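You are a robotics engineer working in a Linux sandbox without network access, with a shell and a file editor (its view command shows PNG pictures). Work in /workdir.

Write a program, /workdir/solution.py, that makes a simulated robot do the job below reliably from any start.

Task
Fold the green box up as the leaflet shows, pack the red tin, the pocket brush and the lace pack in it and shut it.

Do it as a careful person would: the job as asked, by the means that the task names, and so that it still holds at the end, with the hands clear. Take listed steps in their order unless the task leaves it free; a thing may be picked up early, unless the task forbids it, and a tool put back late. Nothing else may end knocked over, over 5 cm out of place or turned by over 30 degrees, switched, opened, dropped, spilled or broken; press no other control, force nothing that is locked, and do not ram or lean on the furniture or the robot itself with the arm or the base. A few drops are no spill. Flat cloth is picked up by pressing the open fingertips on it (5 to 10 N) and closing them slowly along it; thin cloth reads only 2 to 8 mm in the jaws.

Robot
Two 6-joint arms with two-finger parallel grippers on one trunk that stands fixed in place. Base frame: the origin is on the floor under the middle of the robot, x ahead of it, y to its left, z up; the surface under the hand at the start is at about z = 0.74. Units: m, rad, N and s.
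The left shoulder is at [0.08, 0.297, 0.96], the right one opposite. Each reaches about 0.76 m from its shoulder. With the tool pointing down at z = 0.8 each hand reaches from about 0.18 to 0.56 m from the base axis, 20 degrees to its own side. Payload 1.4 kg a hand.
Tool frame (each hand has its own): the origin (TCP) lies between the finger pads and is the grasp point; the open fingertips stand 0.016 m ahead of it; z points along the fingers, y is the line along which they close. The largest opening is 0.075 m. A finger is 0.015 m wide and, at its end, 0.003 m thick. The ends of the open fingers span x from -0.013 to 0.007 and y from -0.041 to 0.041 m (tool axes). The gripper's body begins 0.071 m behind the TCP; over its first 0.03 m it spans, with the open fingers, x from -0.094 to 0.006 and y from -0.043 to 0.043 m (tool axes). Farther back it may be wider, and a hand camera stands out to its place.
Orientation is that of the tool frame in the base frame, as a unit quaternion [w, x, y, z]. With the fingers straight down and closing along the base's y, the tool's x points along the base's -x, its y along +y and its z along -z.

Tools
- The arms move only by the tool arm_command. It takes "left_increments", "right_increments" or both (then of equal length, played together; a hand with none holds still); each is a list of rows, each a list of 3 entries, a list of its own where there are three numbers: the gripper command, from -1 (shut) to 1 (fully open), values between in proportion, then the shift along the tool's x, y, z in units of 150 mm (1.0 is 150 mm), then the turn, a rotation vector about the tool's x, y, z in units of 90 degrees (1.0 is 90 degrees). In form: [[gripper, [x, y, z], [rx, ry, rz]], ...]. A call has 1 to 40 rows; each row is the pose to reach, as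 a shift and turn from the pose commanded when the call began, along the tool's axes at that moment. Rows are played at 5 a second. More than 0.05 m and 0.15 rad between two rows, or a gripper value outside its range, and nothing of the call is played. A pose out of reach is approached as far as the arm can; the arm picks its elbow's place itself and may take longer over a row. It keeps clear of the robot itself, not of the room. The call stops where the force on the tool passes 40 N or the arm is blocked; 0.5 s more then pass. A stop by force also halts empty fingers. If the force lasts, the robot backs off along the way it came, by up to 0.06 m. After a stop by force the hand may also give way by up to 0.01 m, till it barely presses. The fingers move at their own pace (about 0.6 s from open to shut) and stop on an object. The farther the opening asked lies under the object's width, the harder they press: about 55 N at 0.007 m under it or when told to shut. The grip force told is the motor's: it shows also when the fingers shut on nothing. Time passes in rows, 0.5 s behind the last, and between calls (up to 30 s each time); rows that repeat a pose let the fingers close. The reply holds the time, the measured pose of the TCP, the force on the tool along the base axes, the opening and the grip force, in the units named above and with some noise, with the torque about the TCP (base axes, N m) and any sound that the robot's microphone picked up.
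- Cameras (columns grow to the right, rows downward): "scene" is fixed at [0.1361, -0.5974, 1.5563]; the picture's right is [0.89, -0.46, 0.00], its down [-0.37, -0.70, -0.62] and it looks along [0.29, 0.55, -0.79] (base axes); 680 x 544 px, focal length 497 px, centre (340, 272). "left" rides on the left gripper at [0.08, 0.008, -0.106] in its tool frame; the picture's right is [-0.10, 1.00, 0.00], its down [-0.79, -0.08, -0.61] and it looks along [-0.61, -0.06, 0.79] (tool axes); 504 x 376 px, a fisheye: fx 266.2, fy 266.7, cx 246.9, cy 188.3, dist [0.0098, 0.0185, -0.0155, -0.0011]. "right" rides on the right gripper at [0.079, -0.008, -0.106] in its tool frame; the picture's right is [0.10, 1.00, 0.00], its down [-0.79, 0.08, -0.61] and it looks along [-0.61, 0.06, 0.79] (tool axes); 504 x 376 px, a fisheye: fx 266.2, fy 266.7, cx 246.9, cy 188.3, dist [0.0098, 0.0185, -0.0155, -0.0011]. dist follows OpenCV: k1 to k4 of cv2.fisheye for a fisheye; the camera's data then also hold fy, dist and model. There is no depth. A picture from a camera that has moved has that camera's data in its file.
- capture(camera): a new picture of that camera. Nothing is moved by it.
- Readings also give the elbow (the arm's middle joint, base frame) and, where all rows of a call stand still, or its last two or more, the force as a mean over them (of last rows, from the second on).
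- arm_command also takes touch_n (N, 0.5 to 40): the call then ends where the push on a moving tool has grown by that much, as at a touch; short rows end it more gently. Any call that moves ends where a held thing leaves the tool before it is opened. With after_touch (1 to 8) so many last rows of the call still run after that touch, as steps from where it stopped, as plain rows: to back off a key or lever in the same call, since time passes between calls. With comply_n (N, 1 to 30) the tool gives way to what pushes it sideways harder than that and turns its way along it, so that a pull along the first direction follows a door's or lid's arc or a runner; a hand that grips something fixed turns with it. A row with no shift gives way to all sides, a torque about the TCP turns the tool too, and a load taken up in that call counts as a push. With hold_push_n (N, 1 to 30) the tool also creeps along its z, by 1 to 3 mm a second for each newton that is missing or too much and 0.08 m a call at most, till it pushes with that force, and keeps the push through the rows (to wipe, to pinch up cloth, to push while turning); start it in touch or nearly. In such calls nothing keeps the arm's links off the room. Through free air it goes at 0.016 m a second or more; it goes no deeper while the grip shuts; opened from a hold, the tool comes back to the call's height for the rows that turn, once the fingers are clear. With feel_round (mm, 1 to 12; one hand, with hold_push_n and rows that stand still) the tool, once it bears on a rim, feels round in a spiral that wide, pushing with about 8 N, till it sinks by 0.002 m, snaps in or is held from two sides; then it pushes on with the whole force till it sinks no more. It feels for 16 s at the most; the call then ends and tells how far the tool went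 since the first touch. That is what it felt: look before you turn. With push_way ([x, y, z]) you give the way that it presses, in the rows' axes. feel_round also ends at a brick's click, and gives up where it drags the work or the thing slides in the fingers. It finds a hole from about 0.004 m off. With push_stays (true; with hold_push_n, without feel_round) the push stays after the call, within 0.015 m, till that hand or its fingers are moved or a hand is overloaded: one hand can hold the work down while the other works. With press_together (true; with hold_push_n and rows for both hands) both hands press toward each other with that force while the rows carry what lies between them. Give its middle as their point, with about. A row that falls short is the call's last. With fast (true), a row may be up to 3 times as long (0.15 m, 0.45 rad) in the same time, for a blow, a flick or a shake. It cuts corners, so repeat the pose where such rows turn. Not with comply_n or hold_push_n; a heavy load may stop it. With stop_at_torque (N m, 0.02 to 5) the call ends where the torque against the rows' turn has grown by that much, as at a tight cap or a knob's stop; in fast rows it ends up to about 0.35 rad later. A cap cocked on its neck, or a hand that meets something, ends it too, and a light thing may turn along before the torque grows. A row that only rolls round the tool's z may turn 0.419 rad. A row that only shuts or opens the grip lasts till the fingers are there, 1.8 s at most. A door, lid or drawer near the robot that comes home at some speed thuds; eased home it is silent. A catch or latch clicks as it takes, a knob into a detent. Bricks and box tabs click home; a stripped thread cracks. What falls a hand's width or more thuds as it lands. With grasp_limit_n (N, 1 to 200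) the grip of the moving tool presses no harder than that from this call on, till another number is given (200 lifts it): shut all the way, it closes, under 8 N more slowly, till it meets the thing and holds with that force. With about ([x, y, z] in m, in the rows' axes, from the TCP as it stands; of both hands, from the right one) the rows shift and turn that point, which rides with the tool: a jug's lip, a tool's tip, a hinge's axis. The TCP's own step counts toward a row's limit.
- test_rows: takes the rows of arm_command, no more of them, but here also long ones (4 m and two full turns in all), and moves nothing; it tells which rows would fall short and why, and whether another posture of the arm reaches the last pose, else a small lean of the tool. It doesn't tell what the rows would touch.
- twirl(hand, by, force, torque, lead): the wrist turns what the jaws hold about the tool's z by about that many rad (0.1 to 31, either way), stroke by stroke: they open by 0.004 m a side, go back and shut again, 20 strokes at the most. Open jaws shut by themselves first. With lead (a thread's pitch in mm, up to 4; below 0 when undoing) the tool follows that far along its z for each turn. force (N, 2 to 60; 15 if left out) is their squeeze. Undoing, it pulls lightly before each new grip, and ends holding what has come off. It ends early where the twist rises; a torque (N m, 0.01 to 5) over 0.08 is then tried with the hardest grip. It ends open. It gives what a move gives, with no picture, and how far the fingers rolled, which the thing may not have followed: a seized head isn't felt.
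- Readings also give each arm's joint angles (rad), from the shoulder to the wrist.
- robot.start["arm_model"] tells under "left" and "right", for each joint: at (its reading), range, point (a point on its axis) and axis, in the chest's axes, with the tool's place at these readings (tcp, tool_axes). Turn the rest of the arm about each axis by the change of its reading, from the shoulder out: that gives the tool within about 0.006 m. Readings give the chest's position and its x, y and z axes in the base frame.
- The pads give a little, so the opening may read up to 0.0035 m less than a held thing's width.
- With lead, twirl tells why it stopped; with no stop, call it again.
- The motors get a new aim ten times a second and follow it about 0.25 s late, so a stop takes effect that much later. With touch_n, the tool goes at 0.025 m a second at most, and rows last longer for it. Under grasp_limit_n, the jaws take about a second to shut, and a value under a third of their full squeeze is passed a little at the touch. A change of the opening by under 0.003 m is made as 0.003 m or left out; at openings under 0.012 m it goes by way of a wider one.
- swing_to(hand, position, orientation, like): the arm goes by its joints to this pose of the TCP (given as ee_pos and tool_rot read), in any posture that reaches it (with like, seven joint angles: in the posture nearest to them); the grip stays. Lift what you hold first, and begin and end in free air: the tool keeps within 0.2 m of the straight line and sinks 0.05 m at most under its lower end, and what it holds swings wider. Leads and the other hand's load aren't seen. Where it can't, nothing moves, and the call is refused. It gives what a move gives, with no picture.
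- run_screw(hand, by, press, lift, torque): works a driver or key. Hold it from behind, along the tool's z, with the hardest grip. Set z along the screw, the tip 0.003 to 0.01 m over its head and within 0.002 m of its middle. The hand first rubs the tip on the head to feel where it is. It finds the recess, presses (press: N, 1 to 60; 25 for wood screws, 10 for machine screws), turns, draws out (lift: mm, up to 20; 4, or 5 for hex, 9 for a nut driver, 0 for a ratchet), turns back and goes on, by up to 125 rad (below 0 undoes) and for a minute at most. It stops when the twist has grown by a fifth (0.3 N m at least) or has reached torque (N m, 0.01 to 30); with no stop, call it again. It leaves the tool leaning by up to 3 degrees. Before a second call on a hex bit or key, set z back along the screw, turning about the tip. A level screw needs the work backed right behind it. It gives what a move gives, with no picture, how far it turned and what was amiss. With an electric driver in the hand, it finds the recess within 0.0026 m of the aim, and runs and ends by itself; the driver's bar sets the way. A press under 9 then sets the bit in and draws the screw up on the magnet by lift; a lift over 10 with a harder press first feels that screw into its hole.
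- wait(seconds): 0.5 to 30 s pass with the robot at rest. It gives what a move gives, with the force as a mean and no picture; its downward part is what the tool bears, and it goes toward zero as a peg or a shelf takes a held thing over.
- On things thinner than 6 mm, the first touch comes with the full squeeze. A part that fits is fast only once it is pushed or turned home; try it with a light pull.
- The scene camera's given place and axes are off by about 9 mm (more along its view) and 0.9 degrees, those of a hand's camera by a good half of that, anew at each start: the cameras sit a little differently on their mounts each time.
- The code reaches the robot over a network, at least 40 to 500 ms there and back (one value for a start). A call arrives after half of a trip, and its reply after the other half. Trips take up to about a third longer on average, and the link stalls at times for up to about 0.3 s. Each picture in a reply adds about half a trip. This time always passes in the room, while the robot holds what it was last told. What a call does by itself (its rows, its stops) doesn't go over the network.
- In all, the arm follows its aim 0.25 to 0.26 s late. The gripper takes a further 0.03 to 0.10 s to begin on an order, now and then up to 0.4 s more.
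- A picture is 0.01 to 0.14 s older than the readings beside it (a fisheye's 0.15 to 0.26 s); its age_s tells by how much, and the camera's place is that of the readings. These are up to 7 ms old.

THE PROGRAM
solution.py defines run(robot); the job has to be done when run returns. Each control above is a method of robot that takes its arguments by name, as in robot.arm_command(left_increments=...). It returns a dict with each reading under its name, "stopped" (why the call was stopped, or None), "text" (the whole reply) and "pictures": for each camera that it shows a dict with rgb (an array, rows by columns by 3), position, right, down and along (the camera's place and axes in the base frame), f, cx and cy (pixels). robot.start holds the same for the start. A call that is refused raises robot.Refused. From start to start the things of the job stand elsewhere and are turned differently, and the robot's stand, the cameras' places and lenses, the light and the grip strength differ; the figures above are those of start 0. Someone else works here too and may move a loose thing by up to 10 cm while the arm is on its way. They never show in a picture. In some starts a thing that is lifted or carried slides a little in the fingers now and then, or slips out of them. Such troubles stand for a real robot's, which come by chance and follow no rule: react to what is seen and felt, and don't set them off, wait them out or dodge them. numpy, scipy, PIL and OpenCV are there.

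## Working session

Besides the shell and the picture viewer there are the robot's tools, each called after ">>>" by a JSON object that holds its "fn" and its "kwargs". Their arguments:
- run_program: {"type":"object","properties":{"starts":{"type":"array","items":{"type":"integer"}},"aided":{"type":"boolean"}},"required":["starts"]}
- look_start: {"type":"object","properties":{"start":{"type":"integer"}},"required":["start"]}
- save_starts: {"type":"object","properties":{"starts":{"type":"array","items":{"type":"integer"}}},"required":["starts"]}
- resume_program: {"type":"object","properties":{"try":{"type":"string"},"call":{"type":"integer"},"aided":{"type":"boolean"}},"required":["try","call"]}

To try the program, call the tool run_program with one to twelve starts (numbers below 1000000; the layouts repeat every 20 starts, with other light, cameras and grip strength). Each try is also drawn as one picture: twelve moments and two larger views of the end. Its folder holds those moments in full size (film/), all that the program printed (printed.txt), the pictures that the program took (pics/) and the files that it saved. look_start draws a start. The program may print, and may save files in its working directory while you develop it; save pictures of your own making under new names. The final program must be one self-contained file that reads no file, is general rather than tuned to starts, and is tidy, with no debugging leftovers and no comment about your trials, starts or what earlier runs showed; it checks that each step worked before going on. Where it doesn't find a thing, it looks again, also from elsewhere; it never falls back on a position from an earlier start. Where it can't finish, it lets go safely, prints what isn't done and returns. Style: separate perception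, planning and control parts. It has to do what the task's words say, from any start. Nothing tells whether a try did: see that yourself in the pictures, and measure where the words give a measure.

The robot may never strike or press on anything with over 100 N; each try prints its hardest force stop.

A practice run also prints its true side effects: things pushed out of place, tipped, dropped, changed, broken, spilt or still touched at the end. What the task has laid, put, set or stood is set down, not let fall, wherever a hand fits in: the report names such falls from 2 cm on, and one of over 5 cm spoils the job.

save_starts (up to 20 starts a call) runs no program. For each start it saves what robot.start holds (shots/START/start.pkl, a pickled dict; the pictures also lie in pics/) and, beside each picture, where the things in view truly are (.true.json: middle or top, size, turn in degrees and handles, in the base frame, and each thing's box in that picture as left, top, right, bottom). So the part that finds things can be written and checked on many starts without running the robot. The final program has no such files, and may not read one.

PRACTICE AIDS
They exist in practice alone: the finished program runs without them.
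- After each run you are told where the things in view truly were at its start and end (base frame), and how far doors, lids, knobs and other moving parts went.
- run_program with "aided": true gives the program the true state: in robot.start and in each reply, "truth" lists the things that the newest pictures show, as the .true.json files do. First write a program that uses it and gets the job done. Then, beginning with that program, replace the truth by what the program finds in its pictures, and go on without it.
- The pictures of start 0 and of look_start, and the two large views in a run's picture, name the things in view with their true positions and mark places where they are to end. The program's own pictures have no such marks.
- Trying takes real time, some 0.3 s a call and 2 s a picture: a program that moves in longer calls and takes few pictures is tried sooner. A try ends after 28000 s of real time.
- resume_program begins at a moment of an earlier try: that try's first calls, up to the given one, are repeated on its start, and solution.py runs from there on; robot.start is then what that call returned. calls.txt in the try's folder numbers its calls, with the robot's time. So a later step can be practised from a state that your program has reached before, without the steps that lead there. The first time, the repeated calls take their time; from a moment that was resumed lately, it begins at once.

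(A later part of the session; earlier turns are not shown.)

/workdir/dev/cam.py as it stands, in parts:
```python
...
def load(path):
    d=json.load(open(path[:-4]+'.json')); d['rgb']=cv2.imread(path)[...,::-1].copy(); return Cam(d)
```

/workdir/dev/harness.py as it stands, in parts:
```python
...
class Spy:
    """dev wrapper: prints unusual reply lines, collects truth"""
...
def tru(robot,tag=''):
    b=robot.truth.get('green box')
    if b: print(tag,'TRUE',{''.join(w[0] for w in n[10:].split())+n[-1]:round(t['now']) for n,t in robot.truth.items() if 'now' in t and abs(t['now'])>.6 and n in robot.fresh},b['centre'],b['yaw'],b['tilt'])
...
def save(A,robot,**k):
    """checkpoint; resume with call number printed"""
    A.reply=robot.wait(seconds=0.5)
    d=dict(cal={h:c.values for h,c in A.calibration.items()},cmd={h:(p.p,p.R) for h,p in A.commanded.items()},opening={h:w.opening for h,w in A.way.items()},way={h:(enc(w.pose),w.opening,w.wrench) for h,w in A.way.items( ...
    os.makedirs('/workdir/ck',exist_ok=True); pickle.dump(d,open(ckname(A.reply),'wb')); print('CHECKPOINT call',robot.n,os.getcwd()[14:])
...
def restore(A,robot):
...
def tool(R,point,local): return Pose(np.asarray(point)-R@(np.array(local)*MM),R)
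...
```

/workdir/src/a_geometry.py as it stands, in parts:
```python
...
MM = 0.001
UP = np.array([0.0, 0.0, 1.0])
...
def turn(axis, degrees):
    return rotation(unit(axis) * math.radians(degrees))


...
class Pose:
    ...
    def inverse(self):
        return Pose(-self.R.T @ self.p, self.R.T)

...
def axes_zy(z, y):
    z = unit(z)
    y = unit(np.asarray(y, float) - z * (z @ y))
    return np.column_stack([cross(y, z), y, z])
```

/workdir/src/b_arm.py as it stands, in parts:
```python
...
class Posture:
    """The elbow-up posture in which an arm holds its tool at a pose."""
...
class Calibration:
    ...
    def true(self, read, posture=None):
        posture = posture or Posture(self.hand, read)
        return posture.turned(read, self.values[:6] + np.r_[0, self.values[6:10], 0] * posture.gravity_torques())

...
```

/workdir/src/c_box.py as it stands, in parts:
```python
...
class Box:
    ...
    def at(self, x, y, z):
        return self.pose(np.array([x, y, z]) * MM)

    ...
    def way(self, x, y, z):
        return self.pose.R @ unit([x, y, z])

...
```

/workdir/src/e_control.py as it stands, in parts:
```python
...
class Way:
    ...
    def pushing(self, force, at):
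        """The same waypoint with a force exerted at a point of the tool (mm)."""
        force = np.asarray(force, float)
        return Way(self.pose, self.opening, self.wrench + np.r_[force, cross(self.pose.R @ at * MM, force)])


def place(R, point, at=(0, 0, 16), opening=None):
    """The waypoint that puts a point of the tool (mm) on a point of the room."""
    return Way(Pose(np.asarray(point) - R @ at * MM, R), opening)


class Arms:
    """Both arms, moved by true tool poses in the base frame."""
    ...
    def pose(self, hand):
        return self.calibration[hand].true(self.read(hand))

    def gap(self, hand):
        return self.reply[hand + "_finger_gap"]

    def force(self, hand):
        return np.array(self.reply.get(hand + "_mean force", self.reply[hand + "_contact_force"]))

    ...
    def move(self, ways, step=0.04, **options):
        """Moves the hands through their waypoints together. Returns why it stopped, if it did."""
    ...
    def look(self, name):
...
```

```bash
cd /workdir; cat src/a_geometry.py src/b_arm.py src/c_box.py
```

```text
import copy
import math

import cv2
import numpy as np
from scipy.optimize import least_squares

MM = 0.001
UP = np.array([0.0, 0.0, 1.0])
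HANDS = ("left", "right")


class Failure(Exception):
    """A step could not be completed."""


# =============================================================================
# Geometry
# =============================================================================

def unit(v):
    v = np.asarray(v, float)
    return v / np.linalg.norm(v)


def cross(a, b):
    return np.array([a[1] * b[2] - a[2] * b[1], a[2] * b[0] - a[0] * b[2], a[0] * b[1] - a[1] * b[0]])


def rotation(vector):
    return cv2.Rodrigues(np.asarray(vector, float))[0]


def rotation_vector(matrix):
    skew = 0.5 * np.array([matrix[2, 1] - matrix[1, 2], matrix[0, 2] - matrix[2, 0], matrix[1, 0] - matrix[0, 1]])
    sine, cosine = np.linalg.norm(skew), 0.5 * (np.trace(matrix) - 1)
    if sine < 1e-4:
        return skew if cosine > 0 else cv2.Rodrigues(np.ascontiguousarray(matrix))[0].ravel()
    return skew * (math.atan2(sine, cosine) / sine)


def turn(axis, degrees):
    return rotation(unit(axis) * math.radians(degrees))


def wrap(degrees):
    return (degrees + 180.0) % 360.0 - 180.0


class Pose:
    """A rigid transform."""

    def __init__(self, p=(0, 0, 0), R=None):
        self.p = np.array(p, float)
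        self.R = np.eye(3) if R is None else np.array(R, float)

    @staticmethod
    def planar(x, y, z, yaw):
        return Pose((x, y, z), turn(UP, yaw))

    @staticmethod
    def from_quaternion(p, q):
        q = unit(q)
        size = np.linalg.norm(q[1:])
        return Pose(p, rotation(q[1:] * (2 * math.atan2(size, q[0]) / max(size, 1e-12))))

    @staticmethod
    def hinge(point, vector):
        R = rotation(vector)
        return Pose(point - R @ point, R)

    def quaternion(self):
        v = rotation_vector(self.R)
        angle = np.linalg.norm(v)
        return [math.cos(angle / 2)] + (v * (math.sin(angle / 2) / max(angle, 1e-12))).tolist()

    def yaw(self):
        return math.degrees(math.atan2(self.R[1, 0], self.R[0, 0]))

    def __matmul__(self, other):
        return Pose(self.p + self.R @ other.p, self.R @ other.R)

    def __call__(self, points):
        return np.asarray(points, float) @ self.R.T + self.p

    def inverse(self):
        return Pose(-self.R.T @ self.p, self.R.T)

    def shifted(self, shift):
        return Pose(self.p + shift, self.R)

    def nudged(self, twist):
        return Pose(self.p + twist[:3], rotation(twist[3:]) @ self.R)

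    def minus(self, other):
        return np.r_[self.p - other.p, rotation_vector(self.R @ other.R.T)]

    def towards(self, other, share):
        return self.nudged(other.minus(self) * share)


def axes_zx(z, x):
    z = unit(z)
    x = unit(np.asarray(x, float) - z * (z @ x))
    return np.column_stack([x, cross(z, x), z])


def axes_zy(z, y):
    z = unit(z)
    y = unit(np.asarray(y, float) - z * (z @ y))
    return np.column_stack([cross(y, z), y, z])


# =============================================================================
# Arm model
# =============================================================================

ARM_BASE = {"left": np.array([0.06, 0.3, 0.96]), "right": np.array([0.06, -0.3, 0.96])}
UPPER_ARM, FOREARM, WRIST_LINK = 0.264, 0.2522, 0.074
WRIST_IN_TOOL = np.array([-0.044, 0.0, -0.1663])
JOINT_STIFFNESS = np.array([70.0, 80.0, 75.0, 10.0, 9.5, 10.0])
MAX_GAP = 0.075
TIP_AHEAD = 0.016


class Posture:
    """The elbow-up posture in which an arm holds its tool at a pose."""

    def __init__(self, hand, pose):
        base, x, z = ARM_BASE[hand], pose.R[:, 0], pose.R[:, 2]
        wrist = pose(WRIST_IN_TOOL)
        heading = math.atan2(wrist[1] - base[1], wrist[0] - base[0])
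        out = np.array([math.cos(heading), math.sin(heading), 0.0])
        side = np.array([-out[1], out[0], 0.0])
        swing = math.asin(max(-1.0, min(1.0, z @ side)))
        pitch = math.atan2(z @ out, z[2]) % (2 * math.pi)
        link = math.sin(pitch) * out + math.cos(pitch) * UP
        back = math.cos(pitch) * out - math.sin(pitch) * UP
        roll = math.atan2(cross(back, x) @ z, back @ x)
        shoulder, knuckle = base + 0.02 * out, wrist - WRIST_LINK * link
        r, height = (knuckle - shoulder) @ out, knuckle[2] - shoulder[2]
        span = math.hypot(r, height)
        bend = math.acos(max(-1.0, min(1.0, (span ** 2 - UPPER_ARM ** 2 - FOREARM ** 2) / (2 * UPPER_ARM * FOREARM))))
        lift = math.atan2(r, height) - math.atan2(FOREARM * math.sin(bend), UPPER_ARM + FOREARM * math.cos(bend))
        elbow = shoulder + UPPER_ARM * (math.sin(lift) * out + math.cos(lift) * UP)
        nod = pitch - lift - bend - 0.24
        self.joints = np.array([heading, lift, bend + 0.24, nod, swing, roll])
        self.points = [base, shoulder, elbow, knuckle, wrist, wrist]
        self.axes = [UP, side, side, side, back, z]
        self.margin = min((UPPER_ARM + FOREARM - 0.004 - span) * 10, 2.814 - bend, 1.536 - abs(nod),
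                          1.536 - abs(swing), 2.059 - abs(roll), 2.059 - lift, lift + 1.536)
        self.masses = [(1.5, (shoulder + elbow) / 2), (1.0, (elbow + knuckle) / 2), (0.45, knuckle), (0.4, wrist),
                       (0.7, wrist + 0.07 * z)]

    def torques(self, wrench, origin):
        return np.array([axis @ (wrench[3:] + cross(origin - point, wrench[:3]))
                         for point, axis in zip(self.points, self.axes)])

    def turned(self, pose, changes):
        for point, axis, change in list(zip(self.points, self.axes, changes))[::-1]:
            pose = Pose.hinge(point, axis * change) @ pose
        return pose

    def gravity_torques(self):
        return np.array([sum(9.81 * m * cross(UP, c - point) @ axis for m, c in self.masses[first:])
                         for first, point, axis in zip((0, 0, 1, 3, 4, 4), self.points, self.axes)])


class Calibration:
    """Maps what an arm's motors report to where its tool and camera truly are."""

    MEAN = np.r_[np.zeros(6), np.radians([0.03, 0.04, 0.75, 0.2]), np.zeros(6)]
    SPREAD = np.r_[np.radians([1.2, 1.2, 1.2, 2.2, 2.0, 2.0]), np.radians([0.03, 0.05, 0.3, 0.3]),
                   [0.006] * 3, [0.008] * 3]

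    def __init__(self, hand, values=None):
        self.hand = hand
        self.values = self.MEAN.copy() if values is None else values

    def true(self, read, posture=None):
        posture = posture or Posture(self.hand, read)
        return posture.turned(read, self.values[:6] + np.r_[0, self.values[6:10], 0] * posture.gravity_torques())

    def read(self, true):
        read = true
        for _ in range(3):
            read = read.nudged(true.minus(self.true(read)))
        return read

    def mount(self, nominal):
        return nominal.nudged(self.values[10:])


# =============================================================================
# Box model: panels on hinges, in mm on the flat blank. The roll-over front wall
# lies towards -y, the lid towards +y; side +1 is at +x and side -1 at -x.
# =============================================================================

TABLE_Z = 0.74
CARD = 3 * MM
HALF_WIDTH, HALF_DEPTH, WALL_HEIGHT = 91.5, 81.5, 58.0


def mirrored(outline, x=1, y=1):
    return [(a * x, b * y) for a, b in outline][::x * y]


def symmetric(half):
    return half + mirrored(half, x=-1)


class Panel:
    def __init__(self, name, parent, pivot, axis, outline):
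        self.name, self.parent = name, parent
        self.pivot, self.axis = np.array([*pivot, 0.0]) * MM, np.array([*axis, 0.0])
        self.outline = np.array(outline, float) * MM
        edges = np.roll(self.outline, -1, 0) - self.outline
        self.normals = np.column_stack([edges[:, 1], -edges[:, 0]]) / np.linalg.norm(edges, axis=1)[:, None]
        self.offsets = np.sum(self.normals * self.outline, 1)

    def beyond(self, xy):
        """How far points lie outside the outline (negative inside)."""
        return (xy @ self.normals.T - self.offsets).max(-1)


def make_panels():
    side = [(91.5, -78.2), (149.4, -78.2), (149.4, 78.2), (91.5, 78.2)]
    ear = [(95, 78.2), (147.5, 78.2), (147.5, 117.5), (137.3, 137.7), (95, 137.7)]
    wing = [(87.1, 144.9), (99.7, 148.9), (112.5, 159.6), (125.3, 177.6), (136.6, 199.9), (136.6, 266), (87.1, 285.3)]
    panels = [Panel("base", None, (0, 0), (1, 0), symmetric([(91.5, -81.5), (91.5, 81.5)])),
              Panel("front", "base", (0, -81.5), (-1, 0), symmetric([(91, -139.5), (91, -81.5)])),
              Panel("rim", "front", (0, -139.5), (-1, 0), symmetric([(88.3, -146.3), (88.3, -139.5)])),
              Panel("inner", "rim", (0, -146.3), (-1, 0), symmetric([(85.8, -202.4), (88.3, -146.3)])),
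              Panel("back", "base", (0, 81.5), (1, 0), symmetric([(91, 81.5), (91, 139.5)])),
              Panel("lid", "back", (0, 139.5), (1, 0), symmetric([(87.1, 139.5), (87.1, 292.7)])),
              Panel("flap", "lid", (0, 292.7), (1, 0), symmetric([(82, 292.7), (70.3, 342.4)]))]
    for s in (1, -1):
        panels += [Panel(("side", s), "base", (91.5 * s, 0), (0, -s), mirrored(side, s)),
                   Panel(("front ear", s), ("side", s), (0, -78.2), (-1, 0), mirrored(ear, s, -1)),
                   Panel(("back ear", s), ("side", s), (0, 78.2), (1, 0), mirrored(ear, s)),
                   Panel(("wing", s), "lid", (87.1 * s, 0), (0, -s), mirrored(wing, s))]
    return {panel.name: panel for panel in panels}


PANELS = make_panels()
HINGES = [name for name in PANELS if name != "base"]


def hinges_above(name):
    return [] if name == "base" else [name] + hinges_above(PANELS[name].parent)


def edge_samples(panel, step=0.006):
    """Points along a panel's outline and the outward direction at each."""
    points, outward = [], []
    for a, b, normal in zip(panel.outline, np.roll(panel.outline, -1, 0), panel.normals):
        count = max(1, round(np.linalg.norm(b - a) / step))
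        points += [[*(a + (b - a) * (k + 0.5) / count), 0.0] for k in range(count)]
        outward += [[*normal, 0.0]] * count
    points = np.array(points)
    on_tab = (points[:, 1] < -202 * MM) & (abs(abs(points[:, 0]) - 50.5 * MM) < 15.5 * MM)
    points[on_tab, 1] -= 2.6 * MM
    return points, np.array(outward)


EDGES = {name: edge_samples(panel) for name, panel in PANELS.items()}


class Box:
    """Where the box stands (origin on the table under its middle) and its fold angles in degrees."""

    def __init__(self, pose, angles=None):
        self.pose = pose
        self.angles = {name: 0.0 for name in HINGES} | (angles or {})

    def folded(self, angles):
        return Box(self.pose, self.angles | angles)

    def frames(self):
        frames = {"base": self.pose @ Pose((0, 0, CARD / 2))}
        for name in HINGES:
            panel = PANELS[name]
            frames[name] = frames[panel.parent] @ Pose.hinge(panel.pivot, panel.axis * math.radians(self.angles[name]))
        return frames

    def at(self, x, y, z):
        return self.pose(np.array([x, y, z]) * MM)

    def on(self, name, x, y, z=0.0):
        return self.frames()[name](np.array([x, y, z]) * MM)

    def way(self, x, y, z):
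        return self.pose.R @ unit([x, y, z])

    def depths(self, origin, rays, frames=None):
        """Distance along each ray to the nearest panel, and that panel's index (-1 for none)."""
        nearest, index = np.full(len(rays), np.inf), np.full(len(rays), -1)
        for k, (name, frame) in enumerate((frames or self.frames()).items()):
            o, d = (origin - frame.p) @ frame.R, rays @ frame.R
            t = -o[2] / np.where(abs(d[:, 2]) < 1e-9, 1e-9, d[:, 2])
            hit = (t > 0) & (t < nearest) & (PANELS[name].beyond(o[:2] + d[:, :2] * t[:, None]) < 0.3 * MM)
            nearest[hit], index[hit] = t[hit], k
        return nearest, index
```

```bash
cd /workdir; cat src/d_vision.py
```

```text
# =============================================================================
# Perception
# =============================================================================

FINGERTIP_MARKS = np.array([[6.4, -39, 16], [6.4, 39, 16]]) * MM


class View:
    """One picture with its lens and the best known pose of its camera."""

    def __init__(self, picture, name):
        self.name, self.rgb = name, np.asarray(picture["rgb"])
        u, _, vt = np.linalg.svd(np.column_stack([picture["right"], picture["down"], picture["along"]]))
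        self.given = self.pose = Pose(picture["position"], u @ vt)
        self.focal = np.array([picture["f"], picture.get("fy", picture["f"])], float)
        self.centre = np.array([picture["cx"], picture["cy"]], float)
        self.lens = np.array(picture["dist"], float) if picture.get("model") == "fisheye" else None
        self.doubt = (0.02, 0.08)
        self.read = None
        r, g, b = self.rgb.astype(np.float32).transpose(2, 0, 1)
        self.green = cv2.GaussianBlur(np.minimum(g - r, 2 * (g - b)) / (g + r + 14), (0, 0), 0.7)
        self.bright = cv2.GaussianBlur(g, (0, 0), 0.6)
        self.blocked = np.zeros(g.shape, np.float32)

    def stretch(self, angle):
        a2 = angle * angle
        return 1 + a2 * (self.lens[0] + a2 * (self.lens[1] + a2 * (self.lens[2] + a2 * self.lens[3])))

    def project(self, points, pose=None):
        pose = pose or self.pose
        q = (np.asarray(points, float) - pose.p) @ pose.R
        if self.lens is None:
            return q[..., :2] / np.maximum(q[..., 2:], 1e-3) * self.focal + self.centre
        r = np.linalg.norm(q[..., :2], axis=-1) + 1e-12
        angle = np.minimum(np.arctan2(r, q[..., 2]), 1.5)
        return q[..., :2] * (angle * self.stretch(angle) / r)[..., None] * self.focal + self.centre

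    def rays(self, pixels):
        m = (np.asarray(pixels, float) - self.centre) / self.focal
        r = np.linalg.norm(m, axis=-1) + 1e-12
        angle = np.arctan(r) if self.lens is None else np.minimum(r, 1.5)
        for _ in range(0 if self.lens is None else 5):
            angle = np.minimum(r / self.stretch(angle), 1.5)
        return np.concatenate([m * (np.sin(angle) / r)[..., None], np.cos(angle)[..., None]], -1) @ self.pose.R.T

    def shows(self, pixels, border=4):
        height, width = self.green.shape
        inside = np.all((pixels > border) & (pixels < np.array([width, height]) - 1 - border), -1)
        if self.lens is not None:
            inside &= np.linalg.norm((pixels - self.centre) / self.focal, axis=-1) < 1.06
        return inside & (sample(self.blocked, pixels) < 0.5)


def sample(image, pixels):
    flat = np.asarray(pixels, np.float32).reshape(-1, 2)
    if not len(flat):
        return np.zeros(pixels.shape[:-1] + image.shape[2:], image.dtype)
    grid = np.resize(flat, (-(-len(flat) // 1024), 1024, 2))
    values = cv2.remap(image, grid[..., 0], grid[..., 1], cv2.INTER_LINEAR, borderMode=cv2.BORDER_REPLICATE)
    return values.reshape((-1,) + image.shape[2:])[:len(flat)].reshape(pixels.shape[:-1] + image.shape[2:])


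def find_fingertips(views):
    """Pixels of the two open fingertips, from pictures of one hand over changing backgrounds."""
    bright = np.percentile([view.bright for view in views], 85, axis=0).astype(np.float32)
    tips = []
    for u, v in np.round(views[0].project(views[0].read(FINGERTIP_MARKS), views[0].given)).astype(int):
        window = cv2.resize(bright[v - 35:v + 45, u - 45:u + 45], None, fx=4, fy=4, interpolation=cv2.INTER_CUBIC)
        dark = window < 0.55 * np.percentile(window, 5) + 0.45 * np.median(window[:80])
        _, labels, stats, _ = cv2.connectedComponentsWithStats(dark.astype(np.uint8))
        finger = labels == 1 + stats[1:, cv2.CC_STAT_AREA].argmax()
        top = np.flatnonzero(finger.sum(1) >= 8)[0]
        tips.append([(np.flatnonzero(finger[top + 8]).mean() + 0.5) / 4 - 45.5 + u, top / 4 - 35.5 + v])
    return np.array(tips)


class Outline:
    """The points of the box's outline in one view, matched to edges found in the picture."""

    def __init__(self, view, box, reach):
        frames = box.frames()
        panel, local, points, outward, along = [], [], [], [], []
        for k, (name, frame) in enumerate(frames.items()):
            xyz, out = EDGES[name]
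            eye = frame.inverse()(view.pose.p)
            cut_edge_seen = np.sum((eye - xyz) * out, 1) > 0
            xyz = xyz + np.outer(np.where(cut_edge_seen, -0.5 * MM, 1.5 * MM) * np.sign(eye[2]), UP)
            panel.append(np.full(len(xyz), k))
            local.append(xyz)
            points.append(frame(xyz))
            outward.append((out + np.outer(np.where(cut_edge_seen, -0.1, 0.1) * np.sign(eye[2]), UP)) @ frame.R.T)
            along.append(np.cross(UP, out) @ frame.R.T)
        panel, local, points, outward, along = map(np.concatenate, (panel, local, points, outward, along))
        pixels = view.project(points)
        tangent = view.project(points + along * MM) - pixels
        normal = tangent[:, ::-1] * [1, -1] / (np.linalg.norm(tangent, axis=1)[:, None] + 1e-9)
        normal *= np.where(np.sum(normal * (view.project(points + outward * MM) - pixels), 1) < 0, -1, 1)[:, None]
        keep = np.flatnonzero(view.shows(pixels))
        for distance in (1.5, 4.0, 7.0):
            keep = keep[box.depths(view.pose.p, view.rays(pixels[keep] + normal[keep] * distance), frames)[1] < 0]
        found, shift = self.search(view, pixels[keep], normal[keep], reach)
        self.view, self.expected = view, panel[keep]
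        keep = keep[found]
        self.panel, self.local, self.normal = panel[keep], local[keep], normal[keep]
        self.target = pixels[keep] + self.normal * shift[found, None]

    @staticmethod
    def search(view, pixels, normal, reach):
        """The step from green to anything else that lies nearest along each normal."""
        steps = np.arange(-reach - 3, reach + 3.1, 0.5)
        lines = pixels[:, None] + normal[:, None] * steps[:, None]
        green, rows = sample(view.green, lines), np.arange(len(pixels))
        drop = np.where((green[:, :-6] > 0.12) & (green[:, 6:] < 0.1), green[:, :-6] - green[:, 6:], 0)
        drop *= np.exp(-0.5 * (steps[3:-3] / reach) ** 2)
        best = drop.argmax(1)
        window = best[:, None] + np.arange(6)
        weight = np.maximum(green[:, :-1] - green[:, 1:], 0)[rows[:, None], window] ** 2 + 1e-12
        shift = np.sum(weight * (steps[window] + 0.25), 1) / weight.sum(1) + 0.5
        edge = pixels + normal * shift[:, None]
        lit = sample(view.bright, edge + normal * 3.5) > 0.55 * sample(view.bright, edge - normal * 2)
        return (drop[rows, best] > 0.08) & lit & view.shows(edge + normal * 2), shift

    def linearise(self, box, free):
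        """Pixel errors and their slopes by the box's pose, the free hinges and the camera's pose."""
        frames, view = box.frames(), self.view
        R = np.array([frame.R for frame in frames.values()])[self.panel]
        points = np.einsum("nij,nj->ni", R, self.local) + np.array([frame.p for frame in frames.values()])[self.panel]
        pixels = view.project(points)
        slope = np.column_stack([np.sum((view.project(points + step) - pixels) * self.normal, 1) / 1e-5
                                 for step in np.eye(3) * 1e-5])
        by_box = [slope, np.cross(points - box.pose.p, slope)]
        for name in free:
            moved = np.array([name in hinges_above(other) for other in frames])[self.panel]
            frame, panel = frames[name], PANELS[name]
            by_box.append((np.cross(points - frame(panel.pivot), slope) @ frame.R @ panel.axis * moved)[:, None])
        by_camera = -np.hstack([slope, np.cross(points - view.pose.p, slope)])
        return np.sum((pixels - self.target) * self.normal, 1), np.hstack(by_box), by_camera


class Fit:
    """Adjusts a box (and, a little, the cameras) until its outline lies on the edges in the views."""

    def __init__(self, views, box, slide, hinges=None, reaches=(16, 10, 6, 4, 3), tip=1e-4):
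        hinges = hinges or {}
        self.views, self.free = [copy.copy(view) for view in views], list(hinges)
        spread = np.r_[slide, slide, tip / 10, tip, tip, slide * 8, np.radians(list(hinges.values())),
                       np.repeat([view.doubt for view in views], 3)]
        own = 6 + len(hinges)
        x = np.zeros(len(spread))

        def apply():
            self.box = Box(box.pose.nudged(x[:6]), box.angles | {
                name: box.angles[name] + math.degrees(change) for name, change in zip(hinges, x[6:own])})
            for k, view in enumerate(self.views):
                view.pose = views[k].pose.nudged(x[own + 6 * k:own + 6 * k + 6])

        apply()
        for reach in reaches:
            self.outlines = [Outline(view, self.box, reach) for view in self.views]
            noise = max(reach / 5, 0.5)
            for _ in range(3):
                self.information, gradient, self.errors = np.diag(spread ** -2.0), x / spread ** 2, []
                for k, outline in enumerate(self.outlines):
                    error, by_box, by_camera = outline.linearise(self.box, self.free)
                    slopes = np.zeros((len(error), len(x)))
                    slopes[:, :own], slopes[:, own + 6 * k:own + 6 * k + 6] = by_box, by_camera
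                    weighted = slopes.T / (2 * noise * (1 + (error / noise) ** 2)) ** 2
                    self.information += weighted @ slopes
                    gradient += weighted @ error
                    self.errors.append(error)
                x = x - np.linalg.solve(self.information, gradient)
                apply()
        self.covariance = np.linalg.inv(self.information)
        self.doubt = dict(zip(hinges, np.degrees(np.sqrt(np.diag(self.covariance)[6:own]))))
        self.matched = sum(int(np.sum(abs(error) < 1.2)) for error in self.errors)
        self.expected = sum(len(outline.expected) for outline in self.outlines)


def calibrate(views, blank):
    """Both arms' errors and the blank's pose, from hand pictures of the flat blank."""
    sights, marks = [], []
    for view in views:
        fit = Fit([view], blank, 1e-5, reaches=(40, 30, 24, 16, 10, 6, 4, 3))
        if fit.matched >= 50 and fit.matched > 0.45 * fit.expected:
            noise = fit.covariance[6:, 6:] + np.diag([0.5 * MM] * 3 + [0.002] * 3) ** 2
            sights.append((view, Posture(view.name, view.read), blank.pose.inverse() @ fit.views[0].pose,
                           np.linalg.cholesky(np.linalg.inv(noise)).T))
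    for hand in HANDS:
        own = [view for view in views if view.name == hand]
        if sum(sight[0].name == hand for sight in sights) < 3:
            raise Failure("the %s hand's camera does not see the blank well enough" % hand)
        marks.append((own[0], find_fingertips(own)))

    def unpack(x):
        return ({hand: Calibration(hand, Calibration.MEAN + x[16 * k:16 * k + 16] * Calibration.SPREAD)
                 for k, hand in enumerate(HANDS)},
                blank.pose.nudged(np.r_[x[32:34] * 0.03, x[34] * MM, 0, 0, x[35] * 0.1]))

    def residuals(x):
        arms, pose = unpack(x)
        out = [x]
        for view, posture, seen, weight in sights:
            arm = arms[view.name]
            camera = arm.true(view.read, posture) @ arm.mount(view.read.inverse() @ view.given)
            out.append(weight @ camera.minus(pose @ seen))
        for view, tips in marks:
            mount = arms[view.name].mount(view.read.inverse() @ view.given)
            out.append((view.project(FINGERTIP_MARKS, mount) - tips).ravel() / 0.5)
        return np.concatenate(out)

    solution = least_squares(residuals, np.zeros(36), max_nfev=6)
    solution = least_squares(residuals, solution.x, loss="soft_l1", f_scale=2.0, max_nfev=6)
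    arms, pose = unpack(solution.x)
    return arms, Box(pose), float(np.sqrt(np.mean(solution.fun ** 2)))


def search_blank(views):
    """A coarse pose of the flat blank: its shape matched against the green seen on the table."""
    cell, size = 0.006, 256
    xs, ys = (np.arange(size) - 60) * cell, (np.arange(size) - 140) * cell
    ground = np.stack([*np.meshgrid(xs, ys, indexing="ij"), np.full((size, size), TABLE_Z + CARD)], -1)
    evidence = np.zeros((size, size))
    for view in views:
        pixels = view.project(ground)
        green, bright = sample(view.green, pixels), sample(view.bright, pixels)
        seen = view.shows(pixels) & ((ground - view.pose.p) @ view.pose.R[:, 2] > 0.05)
        evidence += seen * np.where(green > 0.12, 1.0, np.where(bright > 70, -0.6, -0.05))
    spectrum = np.fft.rfft2(evidence)
    offsets = np.stack(np.meshgrid(*[np.fft.fftfreq(size, 1 / (size * cell))] * 2, indexing="ij"), -1)
    best = (-np.inf,)
    for yaw in range(0, 360, 4):
        local = offsets @ turn(UP, yaw)[:2, :2]
        near = np.linalg.norm(local, axis=-1) < 0.37
        shape = np.zeros((size, size))
        shape[near] = np.min([panel.beyond(local[near]) for panel in PANELS.values()], 0) < 2 * MM
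        score = np.fft.irfft2(spectrum * np.conj(np.fft.rfft2(shape)), (size, size)) / shape.sum()
        i, j = np.unravel_index(score.argmax(), score.shape)
        best = max(best, (score[i, j], xs[i], ys[j], yaw))
    return Box(Pose.planar(best[1], best[2], TABLE_Z, best[3])), best[0]
```

```bash
cd /workdir; cat src/e_control.py dev/harness.py dev/mk.sh dev/x1.py dev/all.py
```

```text
# =============================================================================
# Control
# =============================================================================

class Way:
    """A waypoint: a true tool pose, the opening (None keeps it) and the wrench that the tool exerts there."""

    def __init__(self, pose, opening=None, wrench=None):
        self.pose, self.opening = pose, opening
        self.wrench = np.zeros(6) if wrench is None else wrench

    def pushing(self, force, at):
        """The same waypoint with a force exerted at a point of the tool (mm)."""
        force = np.asarray(force, float)
        return Way(self.pose, self.opening, self.wrench + np.r_[force, cross(self.pose.R @ at * MM, force)])


def place(R, point, at=(0, 0, 16), opening=None):
    """The waypoint that puts a point of the tool (mm) on a point of the room."""
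    return Way(Pose(np.asarray(point) - R @ at * MM, R), opening)


class Arms:
    """Both arms, moved by true tool poses in the base frame."""

    def __init__(self, robot):
        self.robot, self.reply = robot, robot.start
        self.calibration = {hand: Calibration(hand) for hand in HANDS}
        self.commanded = {hand: self.read(hand) for hand in HANDS}
        self.way = {hand: Way(self.pose(hand), self.gap(hand)) for hand in HANDS}

    def read(self, hand):
        return Pose.from_quaternion(self.reply[hand + "_ee_pos"], self.reply[hand + "_tool_rot"])

    def pose(self, hand):
        return self.calibration[hand].true(self.read(hand))

    def gap(self, hand):
        return self.reply[hand + "_finger_gap"]

    def force(self, hand):
        return np.array(self.reply.get(hand + "_mean force", self.reply[hand + "_contact_force"]))

    def recalibrate(self, calibration):
        self.calibration = calibration
        for hand in HANDS:
            self.way[hand] = Way(calibration[hand].true(self.commanded[hand]), self.way[hand].opening)

    def command(self, hand, way):
        """The motor pose that holds a waypoint: the soft joints are wound up to give its wrench."""
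        read = self.calibration[hand].read(way.pose)
        if not way.wrench.any():
            return read
        posture = Posture(hand, read)
        return posture.turned(read, posture.torques(way.wrench, read.p) / JOINT_STIFFNESS)

    def rows(self, hand, path):
        start = self.commanded[hand]
        return [[min(1.0, max(-1.0, 2 * way.opening / MAX_GAP - 1)), (start.R.T @ (pose.p - start.p) / 0.15).tolist(),
                 (rotation_vector(start.R.T @ pose.R) / (math.pi / 2)).tolist()] for pose, way in path]

    def interpolate(self, hand, ways, step):
        path = [(self.commanded[hand], self.way[hand])]
        for way in ways:
            begin = path[-1][1]
            opening = begin.opening if way.opening is None else way.opening
            changes = np.array([way.pose.minus(begin.pose), self.command(hand, way).minus(path[-1][0])])
            count = max(1, math.ceil(np.linalg.norm(changes[:, :3], axis=1).max() / step - 1e-6),
                        math.ceil(np.linalg.norm(changes[:, 3:], axis=1).max() / min(0.13, step * 10)))
            for share in np.arange(1, count + 1) / count:
                between = Way(begin.pose.towards(way.pose, share), begin.opening + (opening - begin.opening) * share,
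                              begin.wrench + (way.wrench - begin.wrench) * share)
                path.append((self.command(hand, between), between))
        return path[1:]

    def move(self, ways, step=0.04, **options):
        """Moves the hands through their waypoints together. Returns why it stopped, if it did."""
        paths = {hand: self.interpolate(hand, own, step) for hand, own in ways.items()}
        count = max(map(len, paths.values()))
        paths = {hand: path + path[-1:] * (count - len(path)) for hand, path in paths.items()}
        for first in range(0, count, 40):
            part = {hand: path[first:first + 40] for hand, path in paths.items()}
            self.reply = self.robot.arm_command(
                **{hand + "_increments": self.rows(hand, path) for hand, path in part.items()}, **options)
            for hand, path in part.items():
                self.commanded[hand], self.way[hand] = path[-1]
                if self.reply["stopped"]:
                    self.commanded[hand], self.way[hand] = self.read(hand), Way(self.pose(hand), self.gap(hand))
            if self.reply["stopped"]:
                return self.reply["stopped"]
        return None

    def look(self, name):
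        view = View(self.robot.capture(camera=name)["pictures"][name], name)
        if name in HANDS:
            view.read, arm = self.read(name), self.calibration[name]
            view.pose = arm.true(view.read) @ arm.mount(view.read.inverse() @ view.given)
        return view


import pickle, os, re, sys, time
np.set_printoptions(precision=1,suppress=True,linewidth=200)
class Spy:
    """dev wrapper: prints unusual reply lines, collects truth"""
    def __init__(s,robot):
        s._r=robot; s.start=robot.start; s.Refused=robot.Refused; s.truth={}; s.n=0; s._note(robot.start)
    def _note(s,rep):
        for t in rep.get('truth') or []: s.truth[t['name']]=t
        s.fresh=[t['name'] for t in rep.get('truth') or []]
    def __getattr__(s,name):
        def f(**k):
            rep=getattr(s._r,name)(**k); s._note(rep); s.n+=1
            if name!='capture':
                for l in rep['text'].split('\n'):
                    if not re.match(r'(stops so far|left_|right_|chest|time_s|(left|right) joints allow)',l): print('  !',s.n,name,l[:230])
            return rep
        return f
def tru(robot,tag=''):
    b=robot.truth.get('green box')
    if b: print(tag,'TRUE',{''.join(w[0] for w in n[10:].split())+n[-1]:round(t['now']) for n,t in robot.truth.items() if 'now' in t and abs(t['now'])>.6 and n in robot.fresh},b['centre'],b['yaw'],b['tilt'])
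def show(A,h,box,tag='',off=(0,0,16)):
    P=A.pose(h); C=A.way[h].pose; I=box.pose.inverse(); o=np.array(off)*MM
    print(f"{tag} t={A.reply['time_s']:.0f} {h[0]} tip={I(P(o))*1000} lag={I.R@(P(o)-C(o))*1000} rot={np.degrees(I.R@P.minus(C)[3:])} F={I.R@A.force(h)} gap={A.gap(h)*1000:.1f}")
def save(A,robot,**k):
    """checkpoint; resume with call number printed"""
    A.reply=robot.wait(seconds=0.5)
    d=dict(cal={h:c.values for h,c in A.calibration.items()},cmd={h:(p.p,p.R) for h,p in A.commanded.items()},opening={h:w.opening for h,w in A.way.items()},way={h:(enc(w.pose),w.opening,w.wrench) for h,w in A.way.items()},extra=enc(k),n=robot.n,truth=robot.truth)
    os.makedirs('/workdir/ck',exist_ok=True); pickle.dump(d,open(ckname(A.reply),'wb')); print('CHECKPOINT call',robot.n,os.getcwd()[14:])
def ckname(r): return '/workdir/ck/%.1f_%s.pkl'%(r['time_s'],'_'.join('%.3f'%v for v in r['left_ee_pos']+r['right_ee_pos']))
def enc(o):
    if isinstance(o,Pose): return ('Pose',o.p,o.R)
    if isinstance(o,Box): return ('Box',enc(o.pose),o.angles)
    if isinstance(o,dict): return {k:enc(v) for k,v in o.items()}
    if isinstance(o,list): return [enc(v) for v in o]
    return o
def dec(o):
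    if isinstance(o,tuple) and isinstance(o[0],str) and o[0]=='Pose': return Pose(o[1],o[2])
    if isinstance(o,tuple) and isinstance(o[0],str) and o[0]=='Box': return Box(dec(o[1]),o[2])
    if isinstance(o,dict): return {k:dec(v) for k,v in o.items()}
    if isinstance(o,list): return [dec(v) for v in o]
    return o
def restore(A,robot):
    if robot.start['time_s']<1: return None
    f=ckname(robot.start)
    if not os.path.exists(f):
        import glob; key=lambda n:np.array([float(v) for v in n[12:-4].split('_')]); f=min(glob.glob('/workdir/ck/*'),key=lambda n:np.abs((key(n)-key(f))*[.001,1,1,1,1,1,1]).sum()); print('nearest ck',f)
    d=pickle.load(open(f,'rb')); robot.n=d['n']; robot.truth=d['truth']
    A.calibration={h:Calibration(h,v) for h,v in d['cal'].items()}; A.commanded={h:Pose(*v) for h,v in d['cmd'].items()}
    A.way={h:Way(dec(d['way'][h][0]),*d['way'][h][1:]) if 'way' in d else Way(A.calibration[h].true(A.commanded[h]),d['opening'][h]) for h in HANDS}
    return dec(d['extra'])
def overlay(view,box,name=None):
    im=np.ascontiguousarray(view.rgb[...,::-1]).copy(); im=cv2.resize(im,None,fx=1.5,fy=1.5)
    for n,f in box.frames().items():
        P=f(EDGES[n][0]); uv=view.project(P); d=np.linalg.norm(P-view.pose.p,axis=1); vis=box.depths(view.pose.p,(P-view.pose.p)/d[:,None])[0]>d-.005
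        for u,v in zip(uv,vis):
            if v and abs(u).max()<2000: cv2.circle(im,(int((u[0]*1.5+.25)*16),int((u[1]*1.5+.25)*16)),16,(0,0,255),-1,shift=4)
    if name: cv2.imwrite(name,im)
    return im
def tool(R,point,local): return Pose(np.asarray(point)-R@(np.array(local)*MM),R)
def quick_cal(A,robot):
    start=robot.start; sc=View(start['pictures']['scene'],'scene')
    blank,score=search_blank([sc]+[View(start['pictures'][h],h) for h in HANDS]); print('search',blank.pose.p,blank.pose.yaw(),score)
    views=[]; DOWN=axes_zx(-UP,[-1,0,0]); rng=np.random.default_rng(2)
    park={'left':Pose([0.25,0.40,0.98],DOWN),'right':Pose([0.22,-0.50,0.98],DOWN)}
    for h in('left','right'):
        o='left' if h=='right' else 'right'; A.move({o:[Way(park[o])]})
        for roll,lean in((0,-15),(75,15),(80,-20),(10,20),(-75,10),(-80,-15)):
            best=None
            for k in range(300):
                p=blank.at(*rng.uniform([-120,-220,100],[120,150,190])); d=p-ARM_BASE[h]
                R=turn(UP,math.degrees(math.atan2(d[1],d[0])))@turn([1,0,0],lean)@turn([0,1,0],-rng.uniform(0,30))@DOWN@turn(UP,roll); P=Pose(p,R)
                if Posture(h,P).margin<.25 or p[0]>blank.pose.p[0]+.05 or p[0]<.27: continue
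                look=R@[-.3,0,.95]; cost=np.linalg.norm(p+look*(p[2]-.74)/-look[2]-blank.at(0,0,0))
                if best is None or cost<best[0]: best=(cost,P)
            if best is None: continue
            A.move({h:[Way(best[1])]*2}); views.append(A.look(h))
    cal,blank,c=calibrate(views,blank); A.recalibrate(cal); print('cal',c,blank.pose.p*1000,blank.pose.yaw())
    A.move({'right':[Way(park['right'])]}); sc=A.look('scene'); f=Fit([sc],blank,1e-5,reaches=(24,16,10,6,4,3)); print('scene',f.matched,f.expected)
    return dict(box=blank,scene=f.views[0].pose)
#!/bin/sh
cd /workdir; cat src/*.py dev/harness.py dev/$1.py > solution.py; python3 -m py_compile solution.py
def run(robot):
    robot=Spy(robot); A=Arms(robot); S=restore(A,robot)
    box=S['box']; h='right'; s=-1
    R0=max([axes_zy(-UP,box.way(k,0,0)) for k in(1,-1)],key=lambda R:Posture(h,tool(R,box.at(s*120,0,0),(0,0,16))).margin)
    k=np.sign(R0[:,1]@box.way(s,0,0))   # tool y sign of the outer finger
    def P(tilt,gap,z,x,g=None,fi=0,fo=0):
        R=turn(box.way(0,-s,0),tilt)@R0
        return place(R,box.at(s*x,0,z),(0,-k*gap/2,16),(gap if g is None else g)*MM).pushing(-UP*fi,(0,-k*gap/2,16)).pushing(-UP*fo,(0,k*gap/2,16))
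    def sh(tag): 
        I=box.pose.inverse(); print(tag,'inner',I(A.pose(h)([0,-k*A.gap(h)/2,.016]))*1000,'outer',I(A.pose(h)([0,k*A.gap(h)/2,.016]))*1000,A.gap(h),A.reply['right_finger_force'],I.R@A.force(h),I.R@A.reply['right_torque']*100,end=' '); A.look(h); tru(robot)
    A.move({h:[P(-3,75,100,77),P(-3,75,20,77)]})
    A.move({h:[P(-2.5,75,3,77),P(-2.5,75,3,77,fi=16,fo=4)]},step=.005)
    A.move({h:[P(-2.5,72,3,77,69,16,4)]*2+[P(4,70,3,79,66,20),P(11,68,3,81,63,20),P(18,66,3,83,63,20),P(25,64,3,84,60,20),P(32,62,3,85,57,20),P(39,60,3,86,57,20),P(46,58,3,87,54,20)]},step=.02); sh('rocked')
    A.move({h:[P(46,75,6,80)]},step=.01); sh('let go')
    A.move({h:[P(0,75,10,80),P(-2,75,3,80,fi=10)]},step=.01); sh('regrip')
    save(A,robot,**S)
    for g in(60,45,30,15,0):
        A.move({h:[P(0,max(g,3),3,84+(75-g)/12,g,fi=10)]},step=.003); sh(f'close {g}')
    for t in(0,15,30):
        R=turn(box.way(0,-s,0),t)@R0
        A.move({h:[place(R,box.at(s*91.5,0,1.5),(0,0,20)).pushing(-UP*2,(0,0,16))]},step=.005); sh(f'bend {t}')
    A.move({h:[place(R0,box.at(s*91.5,0,1.5),(0,0,22),0.06)]*2},step=.01); sh('free')
    robot.wait(seconds=20); sh('later')
import glob
for f in sorted(glob.glob('/workdir/src/*.py'))+['/workdir/dev/harness.py']: exec(compile(open(f).read(),f,'exec'))
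```

View /workdir/start0/pics/000_scene.png

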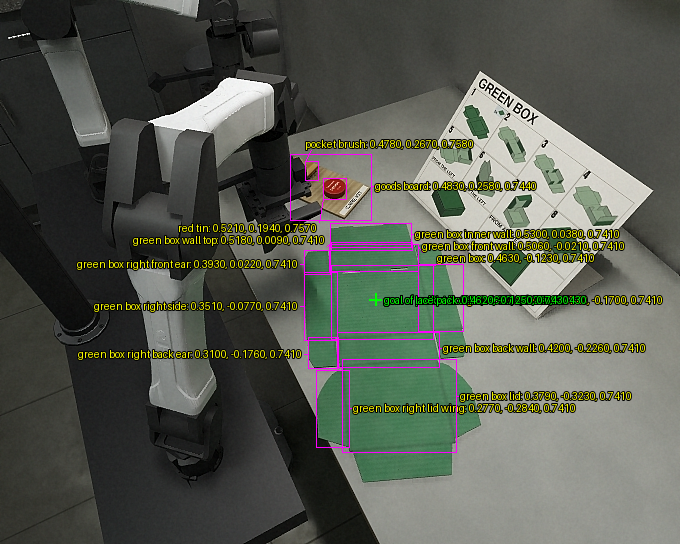

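```bash
cd /workdir; ls v runs/012_start14 runs/012_start14/* | head -80; cat start0/pics/000_scene.json; python3 -c "
import json
d=json.load(open('shots/14/pics/000_scene.true.json')) if False else None
import glob
print(glob.glob('shots/14/*')+glob.glob('shots/14/*/*'))"
```

```text
runs/012_start14/calls.txt
runs/012_start14/film.png
runs/012_start14/printed.txt
runs/012_start14/solution.py

runs/012_start14:
calls.txt
film
film.png
pics
printed.txt
solution.py

runs/012_start14/film:
00_48s.png
01_57s.png
02_57s.png
03_65s.png
04_71s.png
05_71s.png
06_77s.png
07_77s.png
08_84s.png
09_105s.png
10_105s.png
11_105s.png

runs/012_start14/pics:
044_right.json
044_right.png
046_right.json
046_right.png
049_right.json
049_right.png
052_right.json
052_right.png
054_right.json
054_right.png
057_right.json
057_right.png
059_right.json
059_right.png
061_right.json
061_right.png
064_right.json
064_right.png
066_right.json
066_right.png
068_right.json
068_right.png
071_right.json
071_right.png
074_right.json
074_right.png

v:
all1.png
all2.png
leaf.png
m.png
{"position": [0.1361, -0.5974, 1.5563], "right": [0.8854, -0.4648, 0.0], "down": [-0.3658, -0.6967, -0.617], "along": [0.2868, 0.5463, -0.7869], "f": 496.7, "cx": 340.0, "cy": 272.0, "age_s": 0.05}['shots/14/start.pkl', 'shots/14/pics', 'shots/14/pics/000_scene.png', 'shots/14/pics/000_left.json', 'shots/14/pics/000_left.png', 'shots/14/pics/000_scene.json', 'shots/14/pics/000_scene.true.json', 'shots/14/pics/000_right.true.json', 'shots/14/pics/000_right.png', 'shots/14/pics/000_left.true.json', 'shots/14/pics/000_right.json']
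```

```bash
cd /workdir; python3 - <<'E'
import json
d=json.load(open('shots/14/pics/000_scene.true.json'))
L=d if isinstance(d,list) else d.get('things',d)
for t in (L if isinstance(L,list) else L.values()):
    if any(k in t['name'] for k in('left side','lid','inner','green box')) and len(str(t))<900 and t['name'] in('green box','green box left side','green box lid','green box inner wall'): print(t)
print([t['name'] for t in L])
E
cat > dev/x1.py <<'E'
def run(robot):
    robot=Spy(robot); A=Arms(robot); S=restore(A,robot)
    box=S['box']; h='right'; s=-1
    R0=max([axes_zy(-UP,box.way(k,0,0)) for k in(1,-1)],key=lambda R:Posture(h,tool(R,box.at(s*120,0,0),(0,0,16))).margin)
    k=np.sign(R0[:,1]@box.way(s,0,0))   # tool y sign of the outer finger
    def P(tilt,gap,z,x,g=None,fi=0,fo=0):
        R=turn(box.way(0,-s,0),tilt)@R0
        return place(R,box.at(s*x,0,z),(-3,-k*gap/2,16),(gap if g is None else g)*MM).pushing(-UP*fi,(-3,-k*gap/2,16)).pushing(-UP*fo,(-3,k*gap/2,16))
    def sh(tag): 
        I=box.pose.inverse(); print(tag,'in',I(A.pose(h)([0,-k*A.gap(h)/2,.016]))*1000,'out',I(A.pose(h)([0,k*A.gap(h)/2,.016]))*1000,A.gap(h),A.reply['right_finger_force'],I.R@A.force(h),end=' '); A.look(h); tru(robot)
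    def ang(): return robot.truth['green box left side']['now']
    A.move({h:[P(-3,64,100,89),P(-3,64,20,89)]})
    for n in range(3):
        th=ang() if n else 0; w=58*math.cos(math.radians(th))+2.5+1.5*math.sin(math.radians(th)); t0=-2.5
        A.move({h:[P(t0,w+5,3,89),P(t0,w+5,3,89,fi=18,fo=3)]},step=.005)
        A.move({h:[P(t0,w+5,3,89,0,18,3)]},grasp_limit_n=13)
        g=A.gap(h)*1000
        A.move({h:[P(t0,g,3,89,0,20,1)]*2}); sh('squeezed')
        A.move({h:[P(20,g,3,89,0,20)]},step=.005); sh('half')
        A.move({h:[P(42,g,3,89,0,18)]},step=.005); sh('rocked')
        A.move({h:[P(42,g,3,89,0,5),P(30,g,3,89,0,5)]},step=.005);
        A.move({h:[P(25,g,4,89,g+10)]},step=.01,grasp_limit_n=200); A.move({h:[P(10,g,6,89,g+14),P(0,g,8,89,g+14)]},step=.01);sh('let go')
        if n==0: robot.wait(seconds=15); sh('later'); save(A,robot,**S)
    th=ang()
    A.move({h:[P(0,30,4,86,40),P(0,30,3,86,40,8)]},step=.005)
    A.move({h:[P(0,3,3,90,3,6)]},step=.003); sh('closed')
    for t in(0,15,30):
        R=turn(box.way(0,-s,0),t)@R0
        A.move({h:[place(R,box.at(s*91.5,0,1.5),(-3,0,20),0).pushing(-UP*3,(0,0,16))]},step=.005); sh(f'bend {t}')
    A.move({h:[place(R0,box.at(s*91.5,0,1.5),(-3,0,22),0.06)]*2},step=.01); sh('free')
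    robot.wait(seconds=20); sh('later'); save(A,robot,**S)
E
dev/mk.sh x1
```

```text
{'name': 'green box', 'centre': [0.362, -0.159, 0.741], 'size': [0.183, 0.163, 0.003], 'yaw': 175.0, 'tilt': 0, 'foot_top_z': [0.74, 0.743], 'box': [336, 248, 493, 354]}
{'name': 'green box inner wall', 'centre': [0.379, 0.015, 0.741], 'handles': [[0.381, 0.036, 0.741]], 'moves': 'turns', 'axis': [1.0, -0.09, 0.0], 'pivot': [0.376, -0.013, 0.741], 'now': -0.0, 'shut_open': [90.0, 0.0], 'box': [315, 208, 414, 256]}
{'name': 'green box left side', 'centre': [0.482, -0.171, 0.741], 'moves': 'turns', 'axis': [-0.09, -1.0, 0.0], 'pivot': [0.453, -0.168, 0.741], 'now': 0.0, 'shut_open': [90.0, 0.0], 'box': [437, 239, 523, 311]}
['green box', 'red tin', 'green box inside', 'pocket brush', 'lace pack', 'goods board', 'green box right side', 'green box right front ear', 'green box front wall', 'green box right back ear', 'green box back wall', 'green box wall top', 'green box inner wall', 'green box left side', 'green box left front ear', 'green box left back ear']
```

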